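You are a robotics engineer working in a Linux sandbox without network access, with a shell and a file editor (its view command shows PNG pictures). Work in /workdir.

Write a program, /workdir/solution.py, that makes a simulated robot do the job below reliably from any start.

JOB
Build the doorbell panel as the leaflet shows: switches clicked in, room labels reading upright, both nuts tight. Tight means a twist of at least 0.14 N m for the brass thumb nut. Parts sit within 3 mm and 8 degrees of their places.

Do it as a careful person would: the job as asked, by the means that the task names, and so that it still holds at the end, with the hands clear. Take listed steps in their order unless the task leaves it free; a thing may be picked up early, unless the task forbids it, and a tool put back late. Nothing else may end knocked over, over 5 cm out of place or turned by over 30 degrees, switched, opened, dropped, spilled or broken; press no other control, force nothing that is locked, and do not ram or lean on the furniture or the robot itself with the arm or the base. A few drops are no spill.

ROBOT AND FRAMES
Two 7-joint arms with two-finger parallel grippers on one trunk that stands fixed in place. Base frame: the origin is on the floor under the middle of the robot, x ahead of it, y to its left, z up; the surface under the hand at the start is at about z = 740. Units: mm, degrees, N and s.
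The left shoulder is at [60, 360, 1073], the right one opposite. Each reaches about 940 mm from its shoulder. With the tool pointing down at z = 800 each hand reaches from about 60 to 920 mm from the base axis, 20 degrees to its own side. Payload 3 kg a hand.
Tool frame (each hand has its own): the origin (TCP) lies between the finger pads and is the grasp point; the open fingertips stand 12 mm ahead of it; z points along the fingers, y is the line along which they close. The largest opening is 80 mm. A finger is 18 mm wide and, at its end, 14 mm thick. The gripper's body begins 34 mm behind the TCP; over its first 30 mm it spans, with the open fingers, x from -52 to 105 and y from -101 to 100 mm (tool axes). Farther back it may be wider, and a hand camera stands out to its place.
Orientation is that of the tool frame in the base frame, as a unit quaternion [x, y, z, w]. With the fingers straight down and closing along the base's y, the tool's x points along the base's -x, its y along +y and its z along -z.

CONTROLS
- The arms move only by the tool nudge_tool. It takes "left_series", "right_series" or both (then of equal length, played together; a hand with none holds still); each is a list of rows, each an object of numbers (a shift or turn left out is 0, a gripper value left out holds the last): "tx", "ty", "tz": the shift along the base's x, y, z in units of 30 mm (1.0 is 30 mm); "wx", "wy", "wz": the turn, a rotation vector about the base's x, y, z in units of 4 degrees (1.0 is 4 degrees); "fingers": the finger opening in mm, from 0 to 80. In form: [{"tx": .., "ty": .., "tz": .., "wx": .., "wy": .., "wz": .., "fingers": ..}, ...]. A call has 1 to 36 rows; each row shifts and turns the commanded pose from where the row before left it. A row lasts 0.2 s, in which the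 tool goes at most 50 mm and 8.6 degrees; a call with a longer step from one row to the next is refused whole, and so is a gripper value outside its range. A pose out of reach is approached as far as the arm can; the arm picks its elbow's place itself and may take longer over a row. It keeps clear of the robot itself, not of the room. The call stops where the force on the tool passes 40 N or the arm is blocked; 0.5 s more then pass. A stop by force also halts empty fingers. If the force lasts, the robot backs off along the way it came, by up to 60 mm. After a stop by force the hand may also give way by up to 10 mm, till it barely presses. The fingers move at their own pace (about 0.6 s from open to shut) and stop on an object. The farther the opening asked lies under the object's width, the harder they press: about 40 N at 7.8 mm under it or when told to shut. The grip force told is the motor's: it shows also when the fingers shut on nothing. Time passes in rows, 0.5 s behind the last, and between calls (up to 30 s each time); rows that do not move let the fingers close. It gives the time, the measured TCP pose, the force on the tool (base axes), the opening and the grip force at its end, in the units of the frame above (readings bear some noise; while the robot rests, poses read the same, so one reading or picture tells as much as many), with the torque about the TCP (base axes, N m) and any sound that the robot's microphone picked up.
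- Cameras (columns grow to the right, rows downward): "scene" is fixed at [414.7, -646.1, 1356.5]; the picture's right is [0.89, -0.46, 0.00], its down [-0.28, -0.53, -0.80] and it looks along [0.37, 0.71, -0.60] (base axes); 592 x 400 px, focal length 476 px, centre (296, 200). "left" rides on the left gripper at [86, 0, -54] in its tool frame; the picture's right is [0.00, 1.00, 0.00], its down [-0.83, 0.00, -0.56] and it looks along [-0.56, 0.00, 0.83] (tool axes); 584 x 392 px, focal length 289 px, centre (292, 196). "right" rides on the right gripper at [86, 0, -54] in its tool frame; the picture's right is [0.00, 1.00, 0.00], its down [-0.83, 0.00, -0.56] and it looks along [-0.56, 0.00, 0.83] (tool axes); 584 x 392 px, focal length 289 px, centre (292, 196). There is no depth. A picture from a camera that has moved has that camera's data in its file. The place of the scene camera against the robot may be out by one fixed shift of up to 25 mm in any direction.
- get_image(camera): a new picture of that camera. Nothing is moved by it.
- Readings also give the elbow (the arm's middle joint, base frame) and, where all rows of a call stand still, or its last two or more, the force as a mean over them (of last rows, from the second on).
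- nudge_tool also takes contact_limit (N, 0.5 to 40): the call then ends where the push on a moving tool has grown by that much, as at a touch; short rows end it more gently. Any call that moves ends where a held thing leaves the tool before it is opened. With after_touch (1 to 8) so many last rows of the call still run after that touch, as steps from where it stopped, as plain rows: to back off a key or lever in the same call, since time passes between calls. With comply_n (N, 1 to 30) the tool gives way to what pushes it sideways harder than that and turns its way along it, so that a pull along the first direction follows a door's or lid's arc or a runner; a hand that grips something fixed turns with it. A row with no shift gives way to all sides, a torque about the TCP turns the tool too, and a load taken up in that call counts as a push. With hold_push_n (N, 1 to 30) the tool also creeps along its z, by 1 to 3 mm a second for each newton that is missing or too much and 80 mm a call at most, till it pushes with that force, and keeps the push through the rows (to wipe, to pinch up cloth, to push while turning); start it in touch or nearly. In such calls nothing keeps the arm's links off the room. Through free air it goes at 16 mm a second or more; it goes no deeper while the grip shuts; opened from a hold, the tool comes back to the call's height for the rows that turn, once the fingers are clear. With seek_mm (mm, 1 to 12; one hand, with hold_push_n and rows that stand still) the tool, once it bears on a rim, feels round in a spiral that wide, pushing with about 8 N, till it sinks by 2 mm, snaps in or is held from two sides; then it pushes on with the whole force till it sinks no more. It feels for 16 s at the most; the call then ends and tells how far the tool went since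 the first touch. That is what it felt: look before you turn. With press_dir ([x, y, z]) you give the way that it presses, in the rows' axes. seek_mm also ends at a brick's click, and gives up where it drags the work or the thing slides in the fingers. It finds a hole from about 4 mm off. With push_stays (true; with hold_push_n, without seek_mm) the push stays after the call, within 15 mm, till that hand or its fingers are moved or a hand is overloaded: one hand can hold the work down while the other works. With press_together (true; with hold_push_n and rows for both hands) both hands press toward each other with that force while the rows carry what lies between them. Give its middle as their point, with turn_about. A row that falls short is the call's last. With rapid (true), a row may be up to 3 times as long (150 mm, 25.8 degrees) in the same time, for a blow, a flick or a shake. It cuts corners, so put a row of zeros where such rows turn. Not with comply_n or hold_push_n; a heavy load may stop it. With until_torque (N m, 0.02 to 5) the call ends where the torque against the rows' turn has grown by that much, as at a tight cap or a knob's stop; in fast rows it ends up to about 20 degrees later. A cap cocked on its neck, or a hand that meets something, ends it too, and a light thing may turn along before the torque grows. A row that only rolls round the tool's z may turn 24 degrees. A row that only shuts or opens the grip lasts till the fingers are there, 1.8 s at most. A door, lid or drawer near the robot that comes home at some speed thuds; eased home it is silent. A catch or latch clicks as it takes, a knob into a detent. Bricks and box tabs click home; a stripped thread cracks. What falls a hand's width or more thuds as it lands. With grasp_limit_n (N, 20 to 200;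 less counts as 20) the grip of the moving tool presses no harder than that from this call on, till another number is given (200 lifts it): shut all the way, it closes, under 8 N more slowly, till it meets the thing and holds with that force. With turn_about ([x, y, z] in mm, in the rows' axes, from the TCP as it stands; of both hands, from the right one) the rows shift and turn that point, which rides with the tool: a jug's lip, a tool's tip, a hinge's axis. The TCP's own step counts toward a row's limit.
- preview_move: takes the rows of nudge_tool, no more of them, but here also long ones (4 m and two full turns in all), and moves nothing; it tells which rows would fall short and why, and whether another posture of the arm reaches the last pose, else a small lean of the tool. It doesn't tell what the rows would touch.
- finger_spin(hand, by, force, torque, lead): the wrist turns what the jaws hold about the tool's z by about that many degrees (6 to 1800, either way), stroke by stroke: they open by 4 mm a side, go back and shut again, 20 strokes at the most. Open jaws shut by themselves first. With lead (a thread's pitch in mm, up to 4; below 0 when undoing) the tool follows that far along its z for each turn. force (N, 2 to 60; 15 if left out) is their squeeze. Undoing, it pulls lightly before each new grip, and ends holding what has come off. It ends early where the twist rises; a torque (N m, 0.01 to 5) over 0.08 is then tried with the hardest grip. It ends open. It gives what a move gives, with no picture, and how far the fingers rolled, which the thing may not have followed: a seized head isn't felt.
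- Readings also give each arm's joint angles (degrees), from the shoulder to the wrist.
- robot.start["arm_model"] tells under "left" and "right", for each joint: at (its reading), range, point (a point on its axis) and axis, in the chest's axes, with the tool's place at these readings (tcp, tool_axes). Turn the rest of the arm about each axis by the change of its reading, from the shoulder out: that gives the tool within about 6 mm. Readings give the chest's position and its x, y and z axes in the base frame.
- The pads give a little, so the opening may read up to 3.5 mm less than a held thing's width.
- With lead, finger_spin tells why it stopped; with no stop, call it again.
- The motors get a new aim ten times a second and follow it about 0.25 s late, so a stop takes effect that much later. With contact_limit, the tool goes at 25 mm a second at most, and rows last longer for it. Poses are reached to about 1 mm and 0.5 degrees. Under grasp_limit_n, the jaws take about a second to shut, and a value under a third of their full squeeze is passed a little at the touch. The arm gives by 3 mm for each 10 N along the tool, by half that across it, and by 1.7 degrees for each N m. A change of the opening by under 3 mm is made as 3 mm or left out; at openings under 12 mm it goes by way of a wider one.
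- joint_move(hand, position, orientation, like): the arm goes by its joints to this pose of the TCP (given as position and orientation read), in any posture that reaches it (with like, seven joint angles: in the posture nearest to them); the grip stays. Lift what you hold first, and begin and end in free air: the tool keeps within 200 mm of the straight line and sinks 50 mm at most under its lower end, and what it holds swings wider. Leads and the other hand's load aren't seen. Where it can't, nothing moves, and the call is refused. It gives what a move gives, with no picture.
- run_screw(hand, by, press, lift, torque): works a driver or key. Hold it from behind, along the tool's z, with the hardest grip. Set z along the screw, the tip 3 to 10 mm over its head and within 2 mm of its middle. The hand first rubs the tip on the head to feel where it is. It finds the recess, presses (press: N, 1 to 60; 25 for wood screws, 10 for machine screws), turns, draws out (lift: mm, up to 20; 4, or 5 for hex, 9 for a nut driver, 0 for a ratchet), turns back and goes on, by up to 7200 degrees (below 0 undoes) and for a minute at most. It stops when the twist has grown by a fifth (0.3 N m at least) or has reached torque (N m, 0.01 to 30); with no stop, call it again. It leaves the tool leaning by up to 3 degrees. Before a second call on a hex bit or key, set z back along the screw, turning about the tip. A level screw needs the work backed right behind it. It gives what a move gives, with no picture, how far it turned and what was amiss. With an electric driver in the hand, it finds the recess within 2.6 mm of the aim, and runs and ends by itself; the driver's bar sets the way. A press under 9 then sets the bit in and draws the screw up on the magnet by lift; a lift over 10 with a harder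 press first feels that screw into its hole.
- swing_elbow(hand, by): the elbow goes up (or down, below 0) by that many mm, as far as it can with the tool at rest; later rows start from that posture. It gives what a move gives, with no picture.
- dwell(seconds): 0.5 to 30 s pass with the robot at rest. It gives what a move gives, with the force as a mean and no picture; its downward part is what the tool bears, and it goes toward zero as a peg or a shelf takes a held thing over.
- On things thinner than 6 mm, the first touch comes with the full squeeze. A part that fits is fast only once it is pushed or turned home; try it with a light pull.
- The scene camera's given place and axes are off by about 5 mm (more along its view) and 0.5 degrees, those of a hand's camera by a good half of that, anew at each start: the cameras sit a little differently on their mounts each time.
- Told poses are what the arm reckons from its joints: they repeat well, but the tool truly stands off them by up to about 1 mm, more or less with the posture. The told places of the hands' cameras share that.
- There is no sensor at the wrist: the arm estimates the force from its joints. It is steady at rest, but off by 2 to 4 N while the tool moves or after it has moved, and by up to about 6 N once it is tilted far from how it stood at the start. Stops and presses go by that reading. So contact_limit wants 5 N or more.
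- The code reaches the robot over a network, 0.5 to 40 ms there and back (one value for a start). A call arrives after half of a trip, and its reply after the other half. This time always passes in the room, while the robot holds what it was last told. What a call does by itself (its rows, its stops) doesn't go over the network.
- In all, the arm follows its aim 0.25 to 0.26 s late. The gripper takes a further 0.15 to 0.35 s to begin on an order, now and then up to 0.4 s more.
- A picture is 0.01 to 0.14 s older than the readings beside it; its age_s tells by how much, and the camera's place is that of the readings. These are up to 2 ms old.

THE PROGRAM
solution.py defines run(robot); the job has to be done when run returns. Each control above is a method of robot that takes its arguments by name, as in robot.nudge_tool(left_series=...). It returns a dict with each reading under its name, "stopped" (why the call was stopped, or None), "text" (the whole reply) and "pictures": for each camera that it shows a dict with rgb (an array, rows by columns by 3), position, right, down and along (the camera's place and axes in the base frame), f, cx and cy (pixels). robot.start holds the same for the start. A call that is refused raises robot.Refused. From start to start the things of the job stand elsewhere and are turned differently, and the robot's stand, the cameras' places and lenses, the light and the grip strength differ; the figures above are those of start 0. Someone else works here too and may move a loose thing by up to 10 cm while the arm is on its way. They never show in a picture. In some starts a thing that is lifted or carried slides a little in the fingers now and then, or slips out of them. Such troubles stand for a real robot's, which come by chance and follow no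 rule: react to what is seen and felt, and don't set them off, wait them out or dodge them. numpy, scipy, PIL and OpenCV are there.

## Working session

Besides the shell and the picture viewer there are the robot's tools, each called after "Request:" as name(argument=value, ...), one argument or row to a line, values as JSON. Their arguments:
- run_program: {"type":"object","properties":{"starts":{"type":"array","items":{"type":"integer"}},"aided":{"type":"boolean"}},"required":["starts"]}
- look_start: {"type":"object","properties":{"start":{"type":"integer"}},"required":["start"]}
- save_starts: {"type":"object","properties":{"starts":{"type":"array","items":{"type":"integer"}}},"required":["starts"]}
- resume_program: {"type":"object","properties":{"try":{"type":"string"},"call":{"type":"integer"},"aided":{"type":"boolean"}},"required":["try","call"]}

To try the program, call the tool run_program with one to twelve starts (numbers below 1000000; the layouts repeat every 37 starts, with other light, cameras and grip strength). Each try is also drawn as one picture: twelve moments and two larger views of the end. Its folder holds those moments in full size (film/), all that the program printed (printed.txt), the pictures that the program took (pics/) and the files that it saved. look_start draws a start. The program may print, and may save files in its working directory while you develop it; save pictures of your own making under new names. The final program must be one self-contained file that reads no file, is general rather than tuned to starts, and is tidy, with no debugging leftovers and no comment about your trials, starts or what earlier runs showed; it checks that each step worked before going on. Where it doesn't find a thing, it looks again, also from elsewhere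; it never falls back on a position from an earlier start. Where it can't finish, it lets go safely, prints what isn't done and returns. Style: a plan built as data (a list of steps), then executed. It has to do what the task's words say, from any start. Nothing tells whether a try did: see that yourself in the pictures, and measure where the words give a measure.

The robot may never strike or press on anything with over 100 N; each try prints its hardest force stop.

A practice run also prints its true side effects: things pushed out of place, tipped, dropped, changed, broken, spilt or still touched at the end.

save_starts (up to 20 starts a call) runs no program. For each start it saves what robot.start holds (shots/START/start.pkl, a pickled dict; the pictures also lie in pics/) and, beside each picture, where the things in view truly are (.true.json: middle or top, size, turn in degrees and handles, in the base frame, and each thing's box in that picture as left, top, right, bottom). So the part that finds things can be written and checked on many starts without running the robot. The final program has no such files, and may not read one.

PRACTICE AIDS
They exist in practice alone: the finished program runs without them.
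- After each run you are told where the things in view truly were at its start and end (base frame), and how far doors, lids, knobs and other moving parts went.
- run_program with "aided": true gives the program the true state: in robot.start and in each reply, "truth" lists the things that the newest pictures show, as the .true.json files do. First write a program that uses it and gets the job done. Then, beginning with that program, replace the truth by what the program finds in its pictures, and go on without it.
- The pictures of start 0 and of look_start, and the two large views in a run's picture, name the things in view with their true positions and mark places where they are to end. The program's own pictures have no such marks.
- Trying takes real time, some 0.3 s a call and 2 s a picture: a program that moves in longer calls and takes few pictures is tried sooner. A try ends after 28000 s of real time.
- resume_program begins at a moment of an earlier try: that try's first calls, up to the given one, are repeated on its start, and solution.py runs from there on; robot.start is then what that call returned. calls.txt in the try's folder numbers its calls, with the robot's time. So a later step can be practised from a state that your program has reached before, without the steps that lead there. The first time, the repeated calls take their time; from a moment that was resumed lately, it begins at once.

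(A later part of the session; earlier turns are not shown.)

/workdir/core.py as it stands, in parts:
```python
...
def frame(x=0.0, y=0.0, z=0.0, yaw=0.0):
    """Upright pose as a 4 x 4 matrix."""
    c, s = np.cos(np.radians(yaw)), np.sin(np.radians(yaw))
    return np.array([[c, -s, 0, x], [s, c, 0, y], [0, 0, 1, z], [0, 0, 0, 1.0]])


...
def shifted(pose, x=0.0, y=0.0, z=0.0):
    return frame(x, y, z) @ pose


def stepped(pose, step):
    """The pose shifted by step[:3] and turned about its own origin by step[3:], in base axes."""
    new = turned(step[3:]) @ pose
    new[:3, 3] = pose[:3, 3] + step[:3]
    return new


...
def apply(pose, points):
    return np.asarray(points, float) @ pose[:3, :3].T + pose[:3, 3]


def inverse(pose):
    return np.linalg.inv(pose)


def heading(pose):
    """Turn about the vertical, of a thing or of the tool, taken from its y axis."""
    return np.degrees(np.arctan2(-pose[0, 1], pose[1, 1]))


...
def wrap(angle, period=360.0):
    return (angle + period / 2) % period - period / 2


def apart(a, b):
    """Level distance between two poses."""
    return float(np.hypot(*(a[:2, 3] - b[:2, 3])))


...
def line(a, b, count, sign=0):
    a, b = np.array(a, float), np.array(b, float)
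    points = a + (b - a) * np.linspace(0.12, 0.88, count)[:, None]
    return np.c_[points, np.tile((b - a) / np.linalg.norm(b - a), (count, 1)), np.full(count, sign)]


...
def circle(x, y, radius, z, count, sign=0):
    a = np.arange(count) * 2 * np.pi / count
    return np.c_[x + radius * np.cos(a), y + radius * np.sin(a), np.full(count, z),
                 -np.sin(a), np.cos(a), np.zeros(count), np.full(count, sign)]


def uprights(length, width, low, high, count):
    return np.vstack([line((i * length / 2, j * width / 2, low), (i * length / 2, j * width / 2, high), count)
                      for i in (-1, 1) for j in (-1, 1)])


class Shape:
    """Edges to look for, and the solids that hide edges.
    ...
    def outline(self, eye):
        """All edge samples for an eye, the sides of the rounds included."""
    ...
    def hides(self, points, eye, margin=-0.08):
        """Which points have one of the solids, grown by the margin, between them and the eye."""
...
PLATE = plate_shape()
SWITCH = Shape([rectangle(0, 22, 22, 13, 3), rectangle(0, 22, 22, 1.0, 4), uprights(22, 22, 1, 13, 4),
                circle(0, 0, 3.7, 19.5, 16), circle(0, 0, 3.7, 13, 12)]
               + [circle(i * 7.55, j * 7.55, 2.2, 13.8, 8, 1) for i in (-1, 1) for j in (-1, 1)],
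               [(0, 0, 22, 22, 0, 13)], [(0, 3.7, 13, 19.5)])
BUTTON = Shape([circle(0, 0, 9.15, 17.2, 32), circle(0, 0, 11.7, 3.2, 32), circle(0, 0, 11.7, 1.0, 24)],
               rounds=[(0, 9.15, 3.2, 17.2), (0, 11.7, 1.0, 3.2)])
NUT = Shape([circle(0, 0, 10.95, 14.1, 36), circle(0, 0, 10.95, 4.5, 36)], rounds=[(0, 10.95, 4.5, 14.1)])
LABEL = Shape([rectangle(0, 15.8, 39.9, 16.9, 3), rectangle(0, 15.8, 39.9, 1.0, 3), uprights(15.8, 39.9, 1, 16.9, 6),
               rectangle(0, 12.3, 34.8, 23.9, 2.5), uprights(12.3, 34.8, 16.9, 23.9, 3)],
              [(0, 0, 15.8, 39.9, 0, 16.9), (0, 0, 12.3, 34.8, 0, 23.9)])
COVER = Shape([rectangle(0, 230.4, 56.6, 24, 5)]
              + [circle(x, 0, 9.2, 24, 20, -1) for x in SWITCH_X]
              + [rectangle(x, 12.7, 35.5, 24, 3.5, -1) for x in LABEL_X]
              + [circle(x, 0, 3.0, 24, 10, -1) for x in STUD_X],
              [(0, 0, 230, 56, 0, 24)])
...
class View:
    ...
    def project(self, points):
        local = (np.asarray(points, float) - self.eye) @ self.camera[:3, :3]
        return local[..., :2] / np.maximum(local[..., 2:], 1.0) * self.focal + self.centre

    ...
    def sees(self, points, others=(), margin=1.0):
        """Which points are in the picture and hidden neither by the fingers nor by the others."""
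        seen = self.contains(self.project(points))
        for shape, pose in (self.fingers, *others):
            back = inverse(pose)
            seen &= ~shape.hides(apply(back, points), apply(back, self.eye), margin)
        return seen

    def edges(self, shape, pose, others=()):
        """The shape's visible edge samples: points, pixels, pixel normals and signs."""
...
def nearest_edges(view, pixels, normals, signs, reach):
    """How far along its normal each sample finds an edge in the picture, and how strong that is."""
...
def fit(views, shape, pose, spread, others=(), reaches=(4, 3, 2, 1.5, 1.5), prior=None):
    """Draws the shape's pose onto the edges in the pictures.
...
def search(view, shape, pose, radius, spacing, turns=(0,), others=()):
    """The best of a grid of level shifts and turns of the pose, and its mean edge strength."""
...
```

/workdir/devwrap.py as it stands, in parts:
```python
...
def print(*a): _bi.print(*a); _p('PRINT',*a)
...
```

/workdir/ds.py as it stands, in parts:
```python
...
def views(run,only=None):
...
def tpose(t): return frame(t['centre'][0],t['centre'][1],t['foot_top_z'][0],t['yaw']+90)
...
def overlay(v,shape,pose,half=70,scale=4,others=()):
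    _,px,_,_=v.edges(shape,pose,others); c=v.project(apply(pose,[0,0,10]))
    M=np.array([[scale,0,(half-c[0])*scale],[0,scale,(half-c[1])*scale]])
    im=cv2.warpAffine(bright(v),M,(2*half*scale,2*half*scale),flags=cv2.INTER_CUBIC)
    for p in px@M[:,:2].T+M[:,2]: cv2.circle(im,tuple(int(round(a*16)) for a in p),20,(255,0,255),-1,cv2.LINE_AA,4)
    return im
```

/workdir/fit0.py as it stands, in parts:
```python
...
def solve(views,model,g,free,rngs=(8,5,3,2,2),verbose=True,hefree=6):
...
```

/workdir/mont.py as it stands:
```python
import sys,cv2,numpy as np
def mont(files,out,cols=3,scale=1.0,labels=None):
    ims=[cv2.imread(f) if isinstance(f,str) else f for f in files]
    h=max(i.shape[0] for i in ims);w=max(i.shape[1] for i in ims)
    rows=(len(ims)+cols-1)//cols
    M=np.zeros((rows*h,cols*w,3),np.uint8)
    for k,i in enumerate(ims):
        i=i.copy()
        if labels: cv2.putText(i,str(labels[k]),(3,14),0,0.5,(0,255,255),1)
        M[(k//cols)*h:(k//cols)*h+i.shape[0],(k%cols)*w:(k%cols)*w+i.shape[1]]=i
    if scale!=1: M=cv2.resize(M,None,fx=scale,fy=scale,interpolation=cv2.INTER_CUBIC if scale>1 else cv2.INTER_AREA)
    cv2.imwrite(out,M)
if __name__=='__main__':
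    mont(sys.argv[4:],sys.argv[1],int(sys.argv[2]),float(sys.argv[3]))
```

View /workdir/v/a.png

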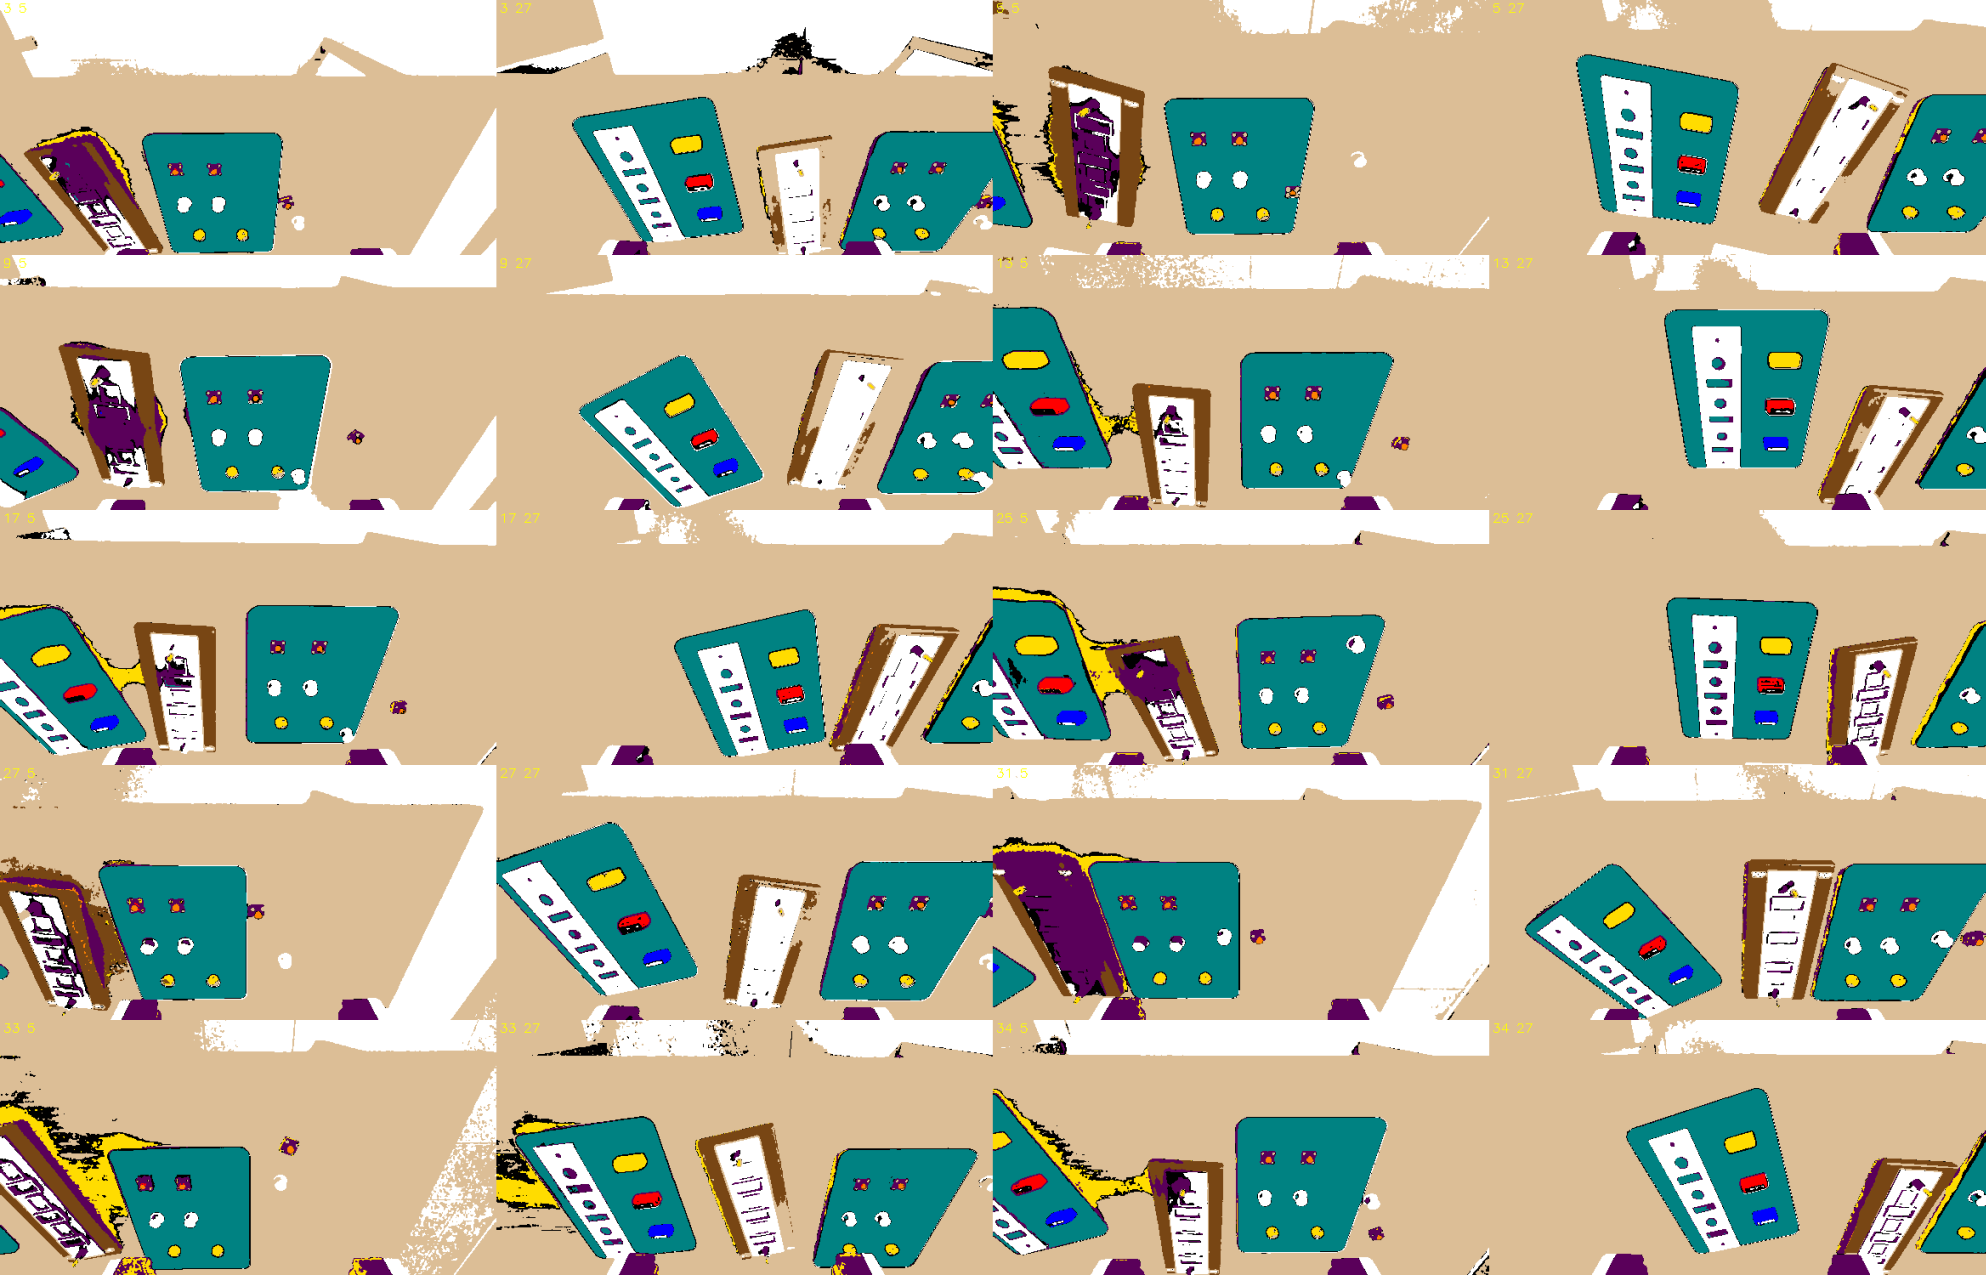

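```bash
cd /workdir && cat > t3.py <<'E'
from ds import *
import collections
# refit statistics of the part models at close range against the truth
SH={'bell switch':SWITCH,'bell button':BUTTON,'brass thumb nut':NUT,'red room label':LABEL,'blue room label':LABEL,'yellow room label':LABEL,'bell cover':COVER,'bell back plate':PLATE}
D=collections.defaultdict(list); ims=collections.defaultdict(list)
for s in (3,5,9,13,17,22,25,27,31,33,34,12):
    for i,side,v,tr in views(f'013_start{s}'):
        if v.tool[2,3]>860: continue
        for t in tr:
            if t['name'] not in SH: continue
            P=tpose(t); sh=SH[t['name']]
            if apart(P,v.tool)>(60 if sh is PLATE else 20): continue
            p,sc=search(v,sh,shifted(P,z=1),3,.75,(-2,0,2))
            p,share=fit([v],sh,p,(5,5,3,.05,.05,3 if sh not in(NUT,BUTTON) else .01))
            d=frame(yaw=-heading(v.tool))[:3,:3]@(p[:3,3]-P[:3,3])
            D[t['name'],side,round(v.tool[2,3]/10)*10 if v.tool[2,3]<800 else 820].append(np.r_[d,wrap(heading(p)-heading(P)),sc,share])
            if v.tool[2,3]<800 and sh not in(COVER,PLATE): ims[t['name']].append(overlay(v,sh,p,62 if sh is LABEL else 40,3 if sh is LABEL else 5))
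for k in sorted(D):
    a=np.array(D[k]); print(f'{str(k):40s}',len(a),'mean',a.mean(0).round(2),'sd',a.std(0).round(2)[:4],'min',a.min(0).round(2)[4:])
mont(sum([ims[k][:5] for k in('bell switch','bell button','brass thumb nut')],[])+ims['red room label'][:2]+ims['blue room label'][:1]+ims['yellow room label'][:2],'v/a.png',5,0.95)
E
python3 t3.py
```

```text
('bell back plate', 'left', 820)         9 mean [0.46 0.47 1.07 0.07 0.72 0.94] sd [0.9  0.98 0.44 0.42] min [0.63 0.91]
('bell back plate', 'right', 820)        11 mean [ 0.24 -0.25  1.57  0.18  0.73  0.93] sd [0.48 0.59 0.55 0.32] min [0.66 0.88]
('bell button', 'left', 780)             12 mean [ 0.22  0.06  0.98 -0.17  0.79  0.95] sd [0.81 0.89 1.   1.72] min [0.54 0.88]
('bell button', 'left', 820)             12 mean [ 0.5  -0.04  0.79  0.17  0.8   0.92] sd [0.78 0.78 0.89 1.72] min [0.63 0.83]
('bell cover', 'right', 780)             12 mean [-0.04 -0.03  1.22  0.04  0.83  0.79] sd [0.74 0.43 0.78 0.27] min [0.73 0.66]
('bell cover', 'right', 820)             12 mean [-0.1   0.07  1.85  0.01  0.86  0.88] sd [0.57 0.58 0.92 0.3 ] min [0.74 0.77]
('bell switch', 'left', 780)             12 mean [ 0.98  0.03  0.42 -0.11  0.83  0.97] sd [0.55 0.47 0.71 0.29] min [0.75 0.81]
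('bell switch', 'left', 820)             12 mean [ 1.04 -0.15  0.2  -0.06  0.84  0.98] sd [0.67 0.4  0.59 0.26] min [0.75 0.92]
('blue room label', 'right', 780)        12 mean [-0.59 -0.13  1.37  0.39  0.6   0.84] sd [0.64 0.4  0.85 1.15] min [0.5  0.68]
('blue room label', 'right', 820)        12 mean [-0.19 -0.07  1.82  0.11  0.62  0.93] sd [0.45 0.49 0.63 0.27] min [0.53 0.78]
('brass thumb nut', 'left', 780)         10 mean [-0.58  0.19  1.89  1.6   0.8   0.82] sd [0.78 0.74 0.94 0.8 ] min [0.75 0.71]
('brass thumb nut', 'left', 820)         10 mean [0.84 0.05 0.63 1.2  0.82 0.81] sd [1.63 0.57 1.12 0.98] min [0.78 0.77]
('red room label', 'right', 780)         12 mean [-0.27  0.03  2.05  0.22  0.71  0.83] sd [0.66 0.61 0.89 0.44] min [0.65 0.72]
('red room label', 'right', 820)         12 mean [0.24 0.07 1.78 0.18 0.76 0.89] sd [0.66 0.53 0.87 0.31] min [0.68 0.69]
('yellow room label', 'right', 780)      12 mean [-0.31 -0.01  2.06 -0.16  0.73  0.8 ] sd [0.53 0.47 0.68 1.22] min [0.61 0.62]
('yellow room label', 'right', 820)      12 mean [-0.1  -0.08  1.42 -0.09  0.77  0.9 ] sd [0.56 0.38 0.92 0.49] min [0.66 0.76]
```

View /workdir/v/a.png

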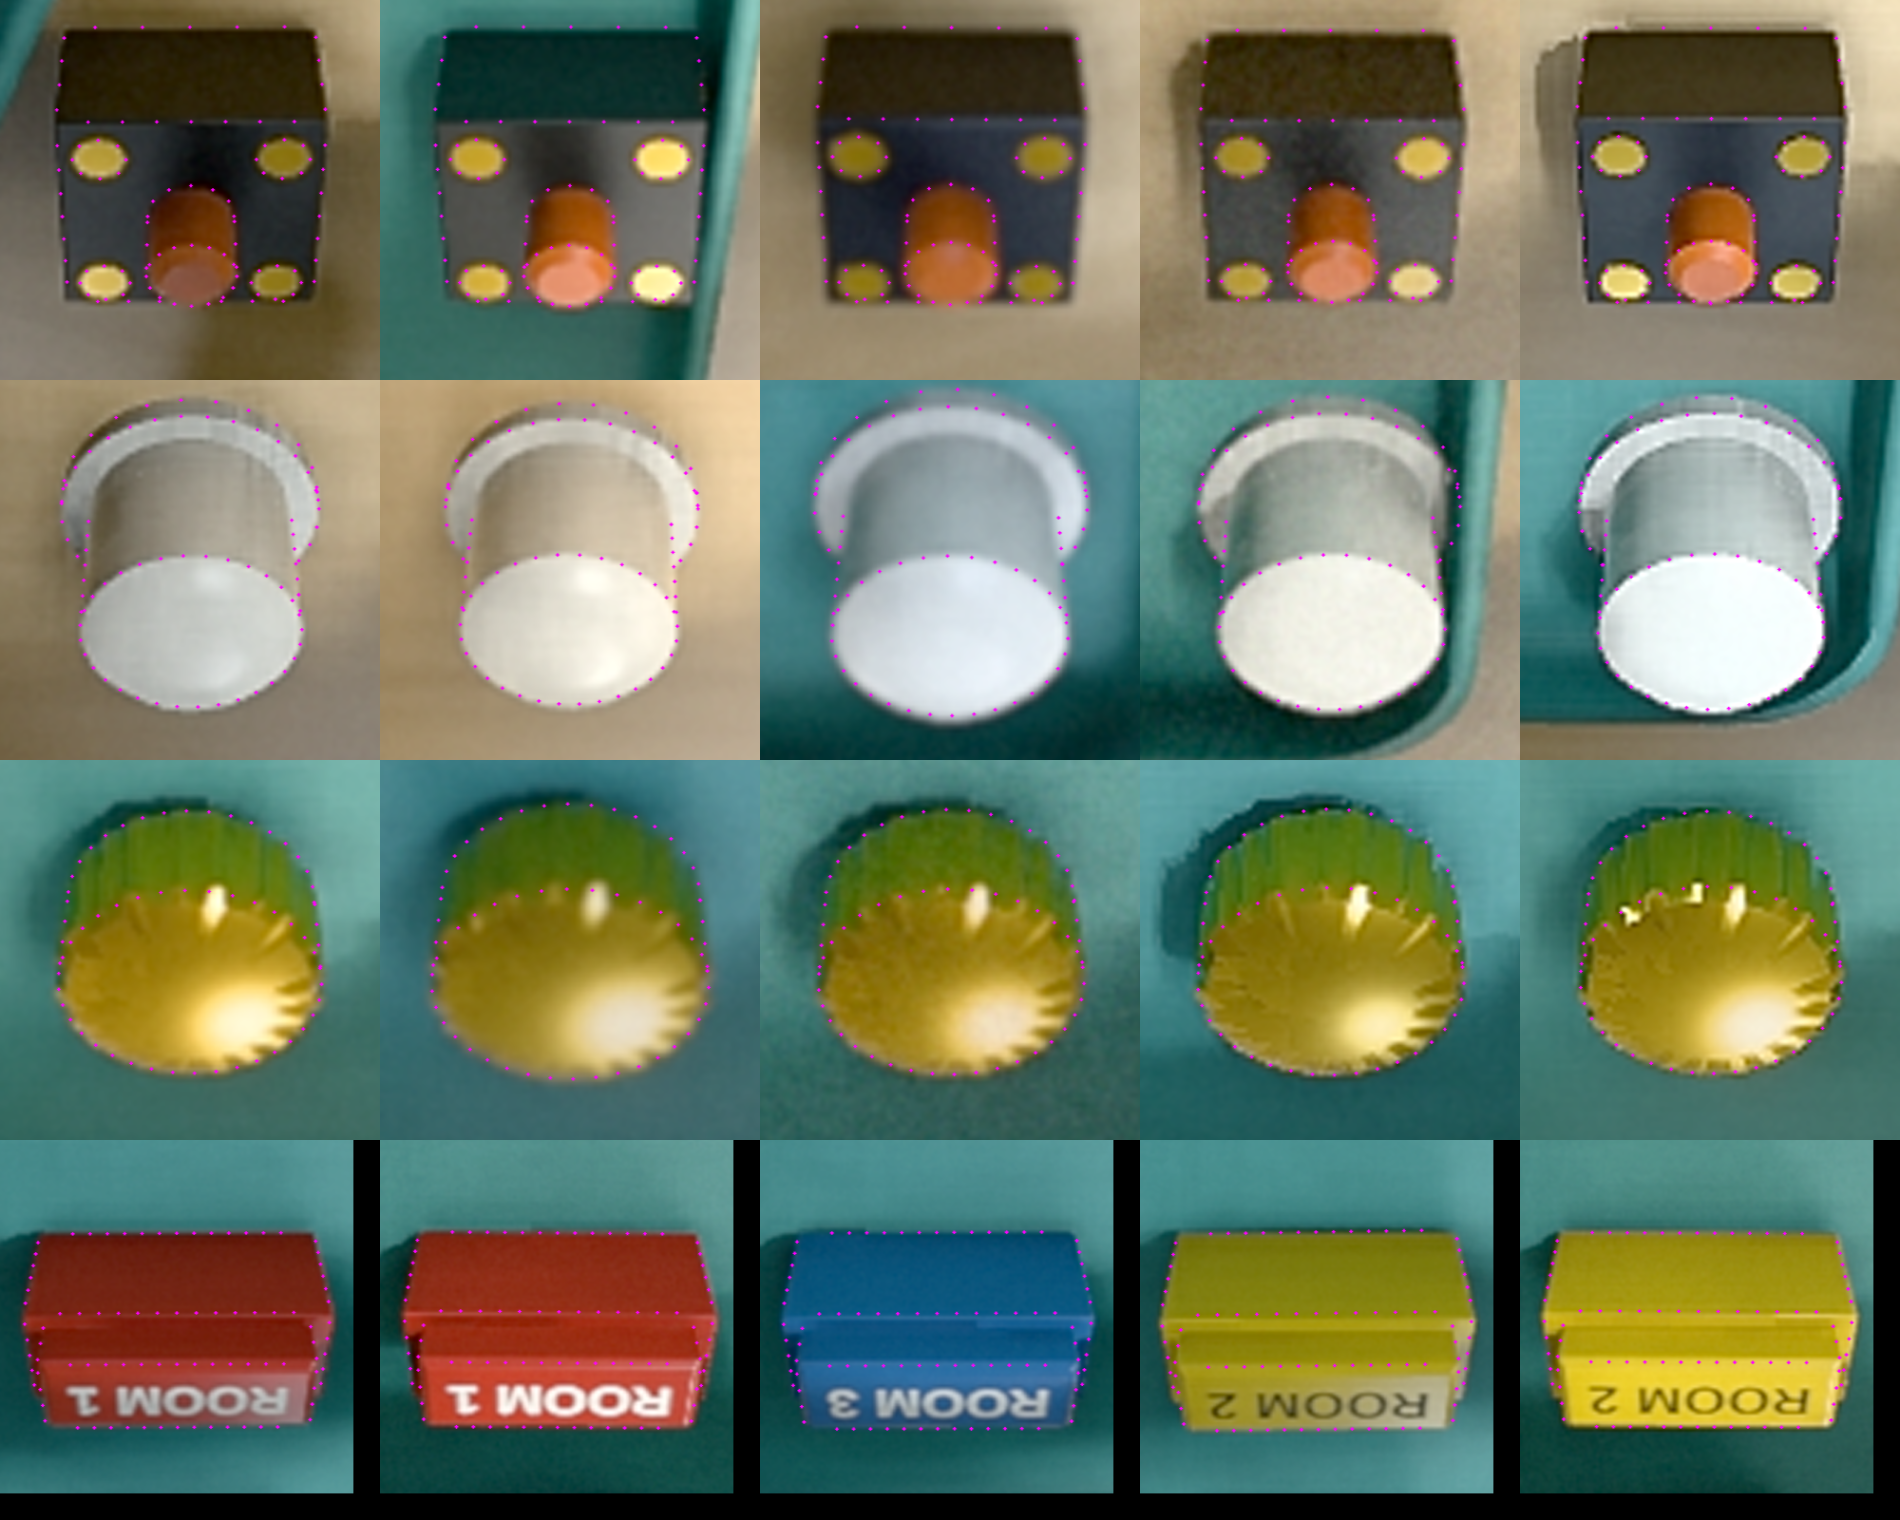

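```bash
cd /workdir && cat > bundle.py <<'E'
from ds import *
import sys
P=dict(sw=22,sh=12.5,sr=3.7,st=19,sd=7.55,sdr=2.2,sdz=13.2, br=9.15,bt=17,fr=11.7,fz=2.8, nr=10.95,nl=4.5,nh=14.1,
 ll=15.8,lw=39.9,lh=16.9,l2=12.3,w2=34.8,h2=23.9, cl=230.4,cw=56.6,cr=9.2,csl=12.7,csw=35.5,chr=3.0,cz=24,
 sx=-12.7,lx=14.4,pitch=58.1,stud=100.2,dl=237,dw=62.4,dz=21,srim=25.1,lrim=27.1,si=22.4,li=16.3,lj=40.2,wall=3.35,pr=5.7,pz=42,wl=256,ww=110,wz=17,tl=260,tw=200,tz=12)
def rect(x,l,w,z,n,m,sign=0):
    c=[(x+i*l/2,j*w/2,z) for i,j in((-1,-1),(1,-1),(1,1),(-1,1))]
    return np.vstack([line(c[k],c[(k+1)%4],m if k%2 else n,sign) for k in range(4)])
def shapes(p,name):
    class q: pass
    q.__dict__; g=type('g',(),p)
    if name=='bell switch': return Shape([rect(0,g.sw,g.sw,g.sh,7,7),rect(0,g.sw,g.sw,0,5,5),uprights(g.sw,g.sw,0,g.sh,4),circle(0,0,g.sr,g.st,16),circle(0,0,g.sr,g.sh,12)]+[circle(i*g.sd,j*g.sd,g.sdr,g.sdz,8,1) for i in(-1,1) for j in(-1,1)],[(0,0,g.sw,g.sw,0,g.sh)],[(0,g.sr,g.sh,g.st)])
    if name=='bell button': return Shape([circle(0,0,g.br,g.bt,32),circle(0,0,g.fr,g.fz,32),circle(0,0,g.br,g.fz,24),circle(0,0,g.fr,0,24)],rounds=[(0,g.br,g.fz,g.bt),(0,g.fr,0,g.fz)])
    if 'nut' in name: return Shape([circle(0,0,g.nr,g.nh,36),circle(0,0,g.nr,g.nl,36)],rounds=[(0,g.nr,g.nl,g.nh)])
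    if 'label' in name: return Shape([rect(0,g.ll,g.lw,g.lh,5,13),rect(0,g.ll,g.lw,0,5,13),uprights(g.ll,g.lw,0,g.lh,6),rect(0,g.l2,g.w2,g.h2,4,13),uprights(g.l2,g.w2,g.lh,g.h2,3)],[(0,0,g.ll,g.lw,0,g.lh),(0,0,g.l2,g.w2,0,g.h2)])
    SX=[g.sx+k*g.pitch for k in(1,0,-1)];LX=[g.lx+k*g.pitch for k in(1,0,-1)]
    if name=='bell cover': return Shape([rect(0,g.cl,g.cw,g.cz,46,11)]+[circle(x,0,g.cr,g.cz,20,-1) for x in SX]+[rect(x,g.csl,g.csw,g.cz,3,10,-1) for x in LX]+[circle(x,0,g.chr,g.cz,10,-1) for x in(g.stud,-g.stud)],[(0,0,230,56,0,g.cz)])
    if 'tray' in name: return Shape([rect(0,g.tl,g.tw,g.tz,20,15)])
    e,b,r=[rect(0,g.dl,g.dw,g.dz,39,10)],[],[]
    for x,l,w,rim,n,m in[(x,g.si,g.si,g.srim,6,6) for x in SX]+[(x,g.li,g.lj,g.lrim,4,11) for x in LX]:
        e+=[rect(x,l,w,rim,n,m,-1),rect(x,l+2*g.wall,w+2*g.wall,rim,n+1,m,1)]
        for s in(-1,1): b+=[(x+s*(l+g.wall)/2,0,g.wall,w+2*g.wall,g.dz,rim),(x,s*(w+g.wall)/2,l+2*g.wall,g.wall,g.dz,rim)]
    for x in(g.stud,-g.stud): e.append(circle(x,0,g.pr,g.pz,12)); r+=[(x,g.pr,g.dz,g.pz),(x,2.7,g.pz,55)]
    return Shape(e,b,r)
keys=list(P); obs=[]; idx={}; sig=[]
def var(k,s):
    if k not in idx: idx[k]=len(sig); sig.extend(s)
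    return idx[k]
var('shape',[1.0]*len(keys)); var('gauge',[3,3,3])
for s in (3,5,9,13,17,22,25,27,31,33,34,12):
    for i,side,v,tr in views(f'013_start{s}'):
        if v.tool[2,3]>860: continue
        for t in tr:
            if 'tray' in t['name']: continue
            T=tpose(t); big=t['name'] in('bell cover','bell back plate')
            if apart(T,v.tool)>(90 if big else 45): continue
            obs.append((v,t['name'],T,var((s,t['name'],tuple(t['centre'])),[.3,.3,.3]),var((s,side),[.7,.7,.7]),var((s,i),[.3,.3,.25])))
sig=np.array(sig); x=np.zeros(len(sig)); x[len(keys)+2]=1.2; print(len(obs),len(x))
for it,reach in enumerate((6,4,3,2,2,1.5,1.5)):
    H=np.diag(1/sig**2); g=-x/sig**2; p={k:P[k]+x[n] for n,k in enumerate(keys)}; cache={}; sh_=[]
    for v,name,T,io,ic,iv in obs:
        if name not in cache: cache[name]=[shapes(p,name)]+[shapes({**p,k:p[k]+.01},name) for k in keys]
        S=cache[name][0]; Ry=frame(yaw=heading(v.tool))[:3,:3]; ig=len(keys)
        pose=stepped(T,np.r_[Ry@(x[ic:ic+3]+x[ig:ig+3])+x[iv:iv+3]+[x[io],x[io+1],0],0,0,x[io+2]])
        eye=apply(inverse(pose),v.eye); sm=S.outline(eye); W=apply(pose,sm[:,:3]); m=~S.hides(sm[:,:3],eye)&v.sees(W)
        if m.sum()<20: continue
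        pts,px,nr,sg=v.edges(S,pose); gap,st=nearest_edges(v,px,nr,sg,reach)
        pull=np.stack([((v.project(pts+.01*a)-px)*nr).sum(1)/.01 for a in np.eye(3)],1)
        Js=np.zeros((len(px),len(keys)))
        for n,S2 in enumerate(cache[name][1:]):
            o=S2.outline(eye)
            if o.shape==sm.shape: Js[:,n]=(((o-sm)[m,:3]@pose[:3,:3].T)*pull).sum(1)/.01
        J=np.c_[Js,pull@Ry,pull[:,:2],np.radians(np.cross(pts-pose[:3,3],pull)[:,2]),pull@Ry,pull]
        I=np.r_[np.arange(ig+3),io:io+3,ic:ic+3,iv:iv+3]
        w=np.clip((st-.12)/.5,0,1)/(1+(gap/max(.6,reach/2.5))**2)*1.0
        H[np.ix_(I,I)]+=(J.T*w)@J; g[I]+=(J.T*w)@gap; sh_.append(np.mean(abs(gap)<1))
    x+=np.linalg.solve(H,g); print(it,np.mean(sh_).round(3),x[ig:ig+3].round(2))
print({k:round(P[k]+x[n],2) for n,k in enumerate(keys)})
for side in('left','right'):
    a=np.array([x[i:i+3] for k,i in idx.items() if len(k)==2 and k[1]==side]); print(side,a.mean(0).round(2),a.std(0).round(2))
E
time python3 bundle.py
```

```text
Traceback (most recent call last):
  File "/workdir/bundle.py", line 35, in <module>
    T=tpose(t); big=t['name'] in('bell cover','bell back plate')
  File "/workdir/ds.py", line 26, in tpose
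    def tpose(t): return frame(t['centre'][0],t['centre'][1],t['foot_top_z'][0],t['yaw']+90)
                                                             ~^^^^^^^^^^^^^^
KeyError: 'foot_top_z'

real	0m1.995s
user	0m2.005s
sys	0m0.188s
```

```bash
cd /workdir && ls && ls src runs && cat src/a_geometry.py
```

```text
build.py
bundle.py
col.py
core.py
dev.py
devwrap.py
ds.py
ds6.py
exp1.py
exp2.py
exp3.py
exp4.py
f2.py
f3.py
f4.py
fit0.py
fitplate.py
g1.pkl
g2.pkl
g3.pkl
lib0.py
lk.py
mont.py
pics
runs
shots
solution.py
src
st2.py
start0
stats.py
t1.py
t2.py
t3.py
v
vw.py
runs:
004_start1
005_start0
006_start0
007_start0
008_start0
009_start0
010_start0
011_start0
012_start0
013_start12
013_start13
013_start17
013_start22
013_start25
013_start27
013_start3
013_start31
013_start33
013_start34
013_start5
013_start9

src:
a_geometry.py
b_fitting.py
d_arm.py
import cv2
import numpy as np
from scipy.spatial.transform import Rotation

TABLE = 740.0       # height of the table top
TRAY_FLOOR = 4.0    # a tray's floor above the table


# ---------------------------------------------------------------- poses

def frame(x=0.0, y=0.0, z=0.0, yaw=0.0):
    """Upright pose as a 4 x 4 matrix."""
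    c, s = np.cos(np.radians(yaw)), np.sin(np.radians(yaw))
    return np.array([[c, -s, 0, x], [s, c, 0, y], [0, 0, 1, z], [0, 0, 0, 1.0]])


def turned(degrees):
    """Pure rotation by a rotation vector."""
    pose = np.eye(4)
    pose[:3, :3] = Rotation.from_rotvec(degrees, degrees=True).as_matrix()
    return pose


def turn_of(matrix):
    return Rotation.from_matrix(matrix[:3, :3]).as_rotvec(degrees=True)


def shifted(pose, x=0.0, y=0.0, z=0.0):
    return frame(x, y, z) @ pose


def stepped(pose, step):
    """The pose shifted by step[:3] and turned about its own origin by step[3:], in base axes."""
    new = turned(step[3:]) @ pose
    new[:3, 3] = pose[:3, 3] + step[:3]
    return new


def step_between(start, end):
    return np.r_[end[:3, 3] - start[:3, 3], turn_of(end[:3, :3] @ start[:3, :3].T)]


def apply(pose, points):
    return np.asarray(points, float) @ pose[:3, :3].T + pose[:3, 3]


def inverse(pose):
    return np.linalg.inv(pose)


def heading(pose):
    """Turn about the vertical, of a thing or of the tool, taken from its y axis."""
    return np.degrees(np.arctan2(-pose[0, 1], pose[1, 1]))


def lean(pose):
    return np.degrees(np.arccos(min(1.0, abs(pose[2, 2]))))


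def levelled(pose):
    return frame(*pose[:3, 3], heading(pose))


def wrap(angle, period=360.0):
    return (angle + period / 2) % period - period / 2


def apart(a, b):
    """Level distance between two poses."""
    return float(np.hypot(*(a[:2, 3] - b[:2, 3])))


# ---------------------------------------------------------------- shapes
# An edge sample is a point, its tangent and a sign: +1 where the inside of an
# outline is brighter, -1 where it is darker, 0 where either may be so.

def line(a, b, count, sign=0):
    a, b = np.array(a, float), np.array(b, float)
    points = a + (b - a) * np.linspace(0.12, 0.88, count)[:, None]
    return np.c_[points, np.tile((b - a) / np.linalg.norm(b - a), (count, 1)), np.full(count, sign)]


def rectangle(x, length, width, z, spacing, sign=0):
    corners = [(x + i * length / 2, j * width / 2, z) for i, j in ((-1, -1), (1, -1), (1, 1), (-1, 1))]
    return np.vstack([line(corners[k], corners[(k + 1) % 4],
                           max(3, int((width if k % 2 else length) / spacing)), sign) for k in range(4)])


def circle(x, y, radius, z, count, sign=0):
    a = np.arange(count) * 2 * np.pi / count
    return np.c_[x + radius * np.cos(a), y + radius * np.sin(a), np.full(count, z),
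                 -np.sin(a), np.cos(a), np.zeros(count), np.full(count, sign)]


def uprights(length, width, low, high, count):
    return np.vstack([line((i * length / 2, j * width / 2, low), (i * length / 2, j * width / 2, high), count)
                      for i in (-1, 1) for j in (-1, 1)])


class Shape:
    """Edges to look for, and the solids that hide edges.

    A box is (x, y, length, width, low, high), a round (x, radius, low, high)."""

    def __init__(self, edges, boxes=(), rounds=()):
        self.edges, self.boxes, self.rounds = np.vstack(edges), boxes, rounds

    def outline(self, eye):
        """All edge samples for an eye, the sides of the rounds included."""
        edges = [self.edges]
        for x, radius, low, high in self.rounds:
            toward = np.arctan2(eye[1], eye[0] - x)
            spread = np.arccos(min(1.0, radius / (np.hypot(eye[0] - x, eye[1]) + 1e-6)))
            for a in (toward - spread, toward + spread):
                u, v = x + radius * np.cos(a), radius * np.sin(a)
                edges.append(line((u, v, low), (u, v, high), max(2, int((high - low) / 2))))
        return np.vstack(edges)

    def hides(self, points, eye, margin=-0.08):
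        """Which points have one of the solids, grown by the margin, between them and the eye."""
        ray = eye - points
        ray[np.abs(ray) < 1e-6] = 1e-6
        hidden = np.zeros(len(points), bool)
        for x, y, length, width, low, high in self.boxes:
            a = (np.array([x - length / 2, y - width / 2, low]) - margin - points) / ray
            b = (np.array([x + length / 2, y + width / 2, high]) + margin - points) / ray
            hidden |= np.maximum(a, b).min(1) > np.maximum(np.minimum(a, b).max(1), 0)
        for x, radius, low, high in self.rounds:
            q = points[:, :2] - [x, 0]
            aa, bb = (ray[:, :2] ** 2).sum(1), (q * ray[:, :2]).sum(1)
            root = np.sqrt(np.maximum(bb ** 2 - aa * ((q ** 2).sum(1) - (radius + margin) ** 2), 0))
            a, b = (low - margin - points[:, 2]) / ray[:, 2], (high + margin - points[:, 2]) / ray[:, 2]
            enter = np.maximum((-bb - root) / aa, np.minimum(a, b))
            hidden |= np.minimum((root - bb) / aa, np.maximum(a, b)) > np.maximum(enter, 0)
        return hidden


# Each thing has its origin in the middle of its foot; x points to the panel's top.
SWITCH_X = (45.4, -12.7, -70.8)     # sockets along the back plate, from its top end
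LABEL_X = (72.5, 14.4, -43.7)
STUD_X = (100.2, -100.2)
DECK = 20.5                         # the grey face of the back plate
SWITCH_RIM, LABEL_RIM, POST_TOP, STUD_TOP = 24.6, 26.6, 41.5, 55.0


def plate_shape():
    edges, boxes, rounds = [rectangle(0, 237.0, 62.4, DECK, 6)], [], []
    sockets = [(x, 22.4, 22.4, SWITCH_RIM) for x in SWITCH_X] + [(x, 16.3, 40.2, LABEL_RIM) for x in LABEL_X]
    for x, length, width, rim in sockets:
        wall = 3.35
        edges += [rectangle(x, length, width, rim, 3.5, -1),
                  rectangle(x, length + 2 * wall, width + 2 * wall, rim, 4, 1)]
        for s in (-1, 1):
            boxes += [(x + s * (length + wall) / 2, 0, wall, width + 2 * wall, DECK, rim),
                      (x, s * (width + wall) / 2, length + 2 * wall, wall, DECK, rim)]
    for x in STUD_X:
        edges.append(circle(x, 0, 5.7, POST_TOP, 12))
        rounds += [(x, 5.7, DECK, POST_TOP), (x, 2.7, POST_TOP, STUD_TOP)]
    return Shape(edges, boxes, rounds)


def finger_shape(opening):
    """Both fingers in the tool frame, with the edges of their black pads."""
    edges, boxes = [], []
    for s in (-1, 1):
        y = s * opening / 2
        edges += [line((x, y + s * 2.5, z), (x, y + s * 6.5, z), 6) for x, z in ((9.2, 7.2), (-7.45, -7.85))]
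        edges.append(line((9.2, y + s * 9.07, 7.2), (9.2, y + s * 9.23, -7.55), 12))
        boxes += [(0, y + s * 7.2, 18.4, 14.4, -7.8, 7.4), (0, y + s * 19, 21, 22, -40, -7.5)]
    return Shape(edges, boxes)


PLATE = plate_shape()
SWITCH = Shape([rectangle(0, 22, 22, 13, 3), rectangle(0, 22, 22, 1.0, 4), uprights(22, 22, 1, 13, 4),
                circle(0, 0, 3.7, 19.5, 16), circle(0, 0, 3.7, 13, 12)]
               + [circle(i * 7.55, j * 7.55, 2.2, 13.8, 8, 1) for i in (-1, 1) for j in (-1, 1)],
               [(0, 0, 22, 22, 0, 13)], [(0, 3.7, 13, 19.5)])
BUTTON = Shape([circle(0, 0, 9.15, 17.2, 32), circle(0, 0, 11.7, 3.2, 32), circle(0, 0, 11.7, 1.0, 24)],
               rounds=[(0, 9.15, 3.2, 17.2), (0, 11.7, 1.0, 3.2)])
NUT = Shape([circle(0, 0, 10.95, 14.1, 36), circle(0, 0, 10.95, 4.5, 36)], rounds=[(0, 10.95, 4.5, 14.1)])
LABEL = Shape([rectangle(0, 15.8, 39.9, 16.9, 3), rectangle(0, 15.8, 39.9, 1.0, 3), uprights(15.8, 39.9, 1, 16.9, 6),
               rectangle(0, 12.3, 34.8, 23.9, 2.5), uprights(12.3, 34.8, 16.9, 23.9, 3)],
              [(0, 0, 15.8, 39.9, 0, 16.9), (0, 0, 12.3, 34.8, 0, 23.9)])
COVER = Shape([rectangle(0, 230.4, 56.6, 24, 5)]
              + [circle(x, 0, 9.2, 24, 20, -1) for x in SWITCH_X]
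              + [rectangle(x, 12.7, 35.5, 24, 3.5, -1) for x in LABEL_X]
              + [circle(x, 0, 3.0, 24, 10, -1) for x in STUD_X],
              [(0, 0, 230, 56, 0, 24)])
```

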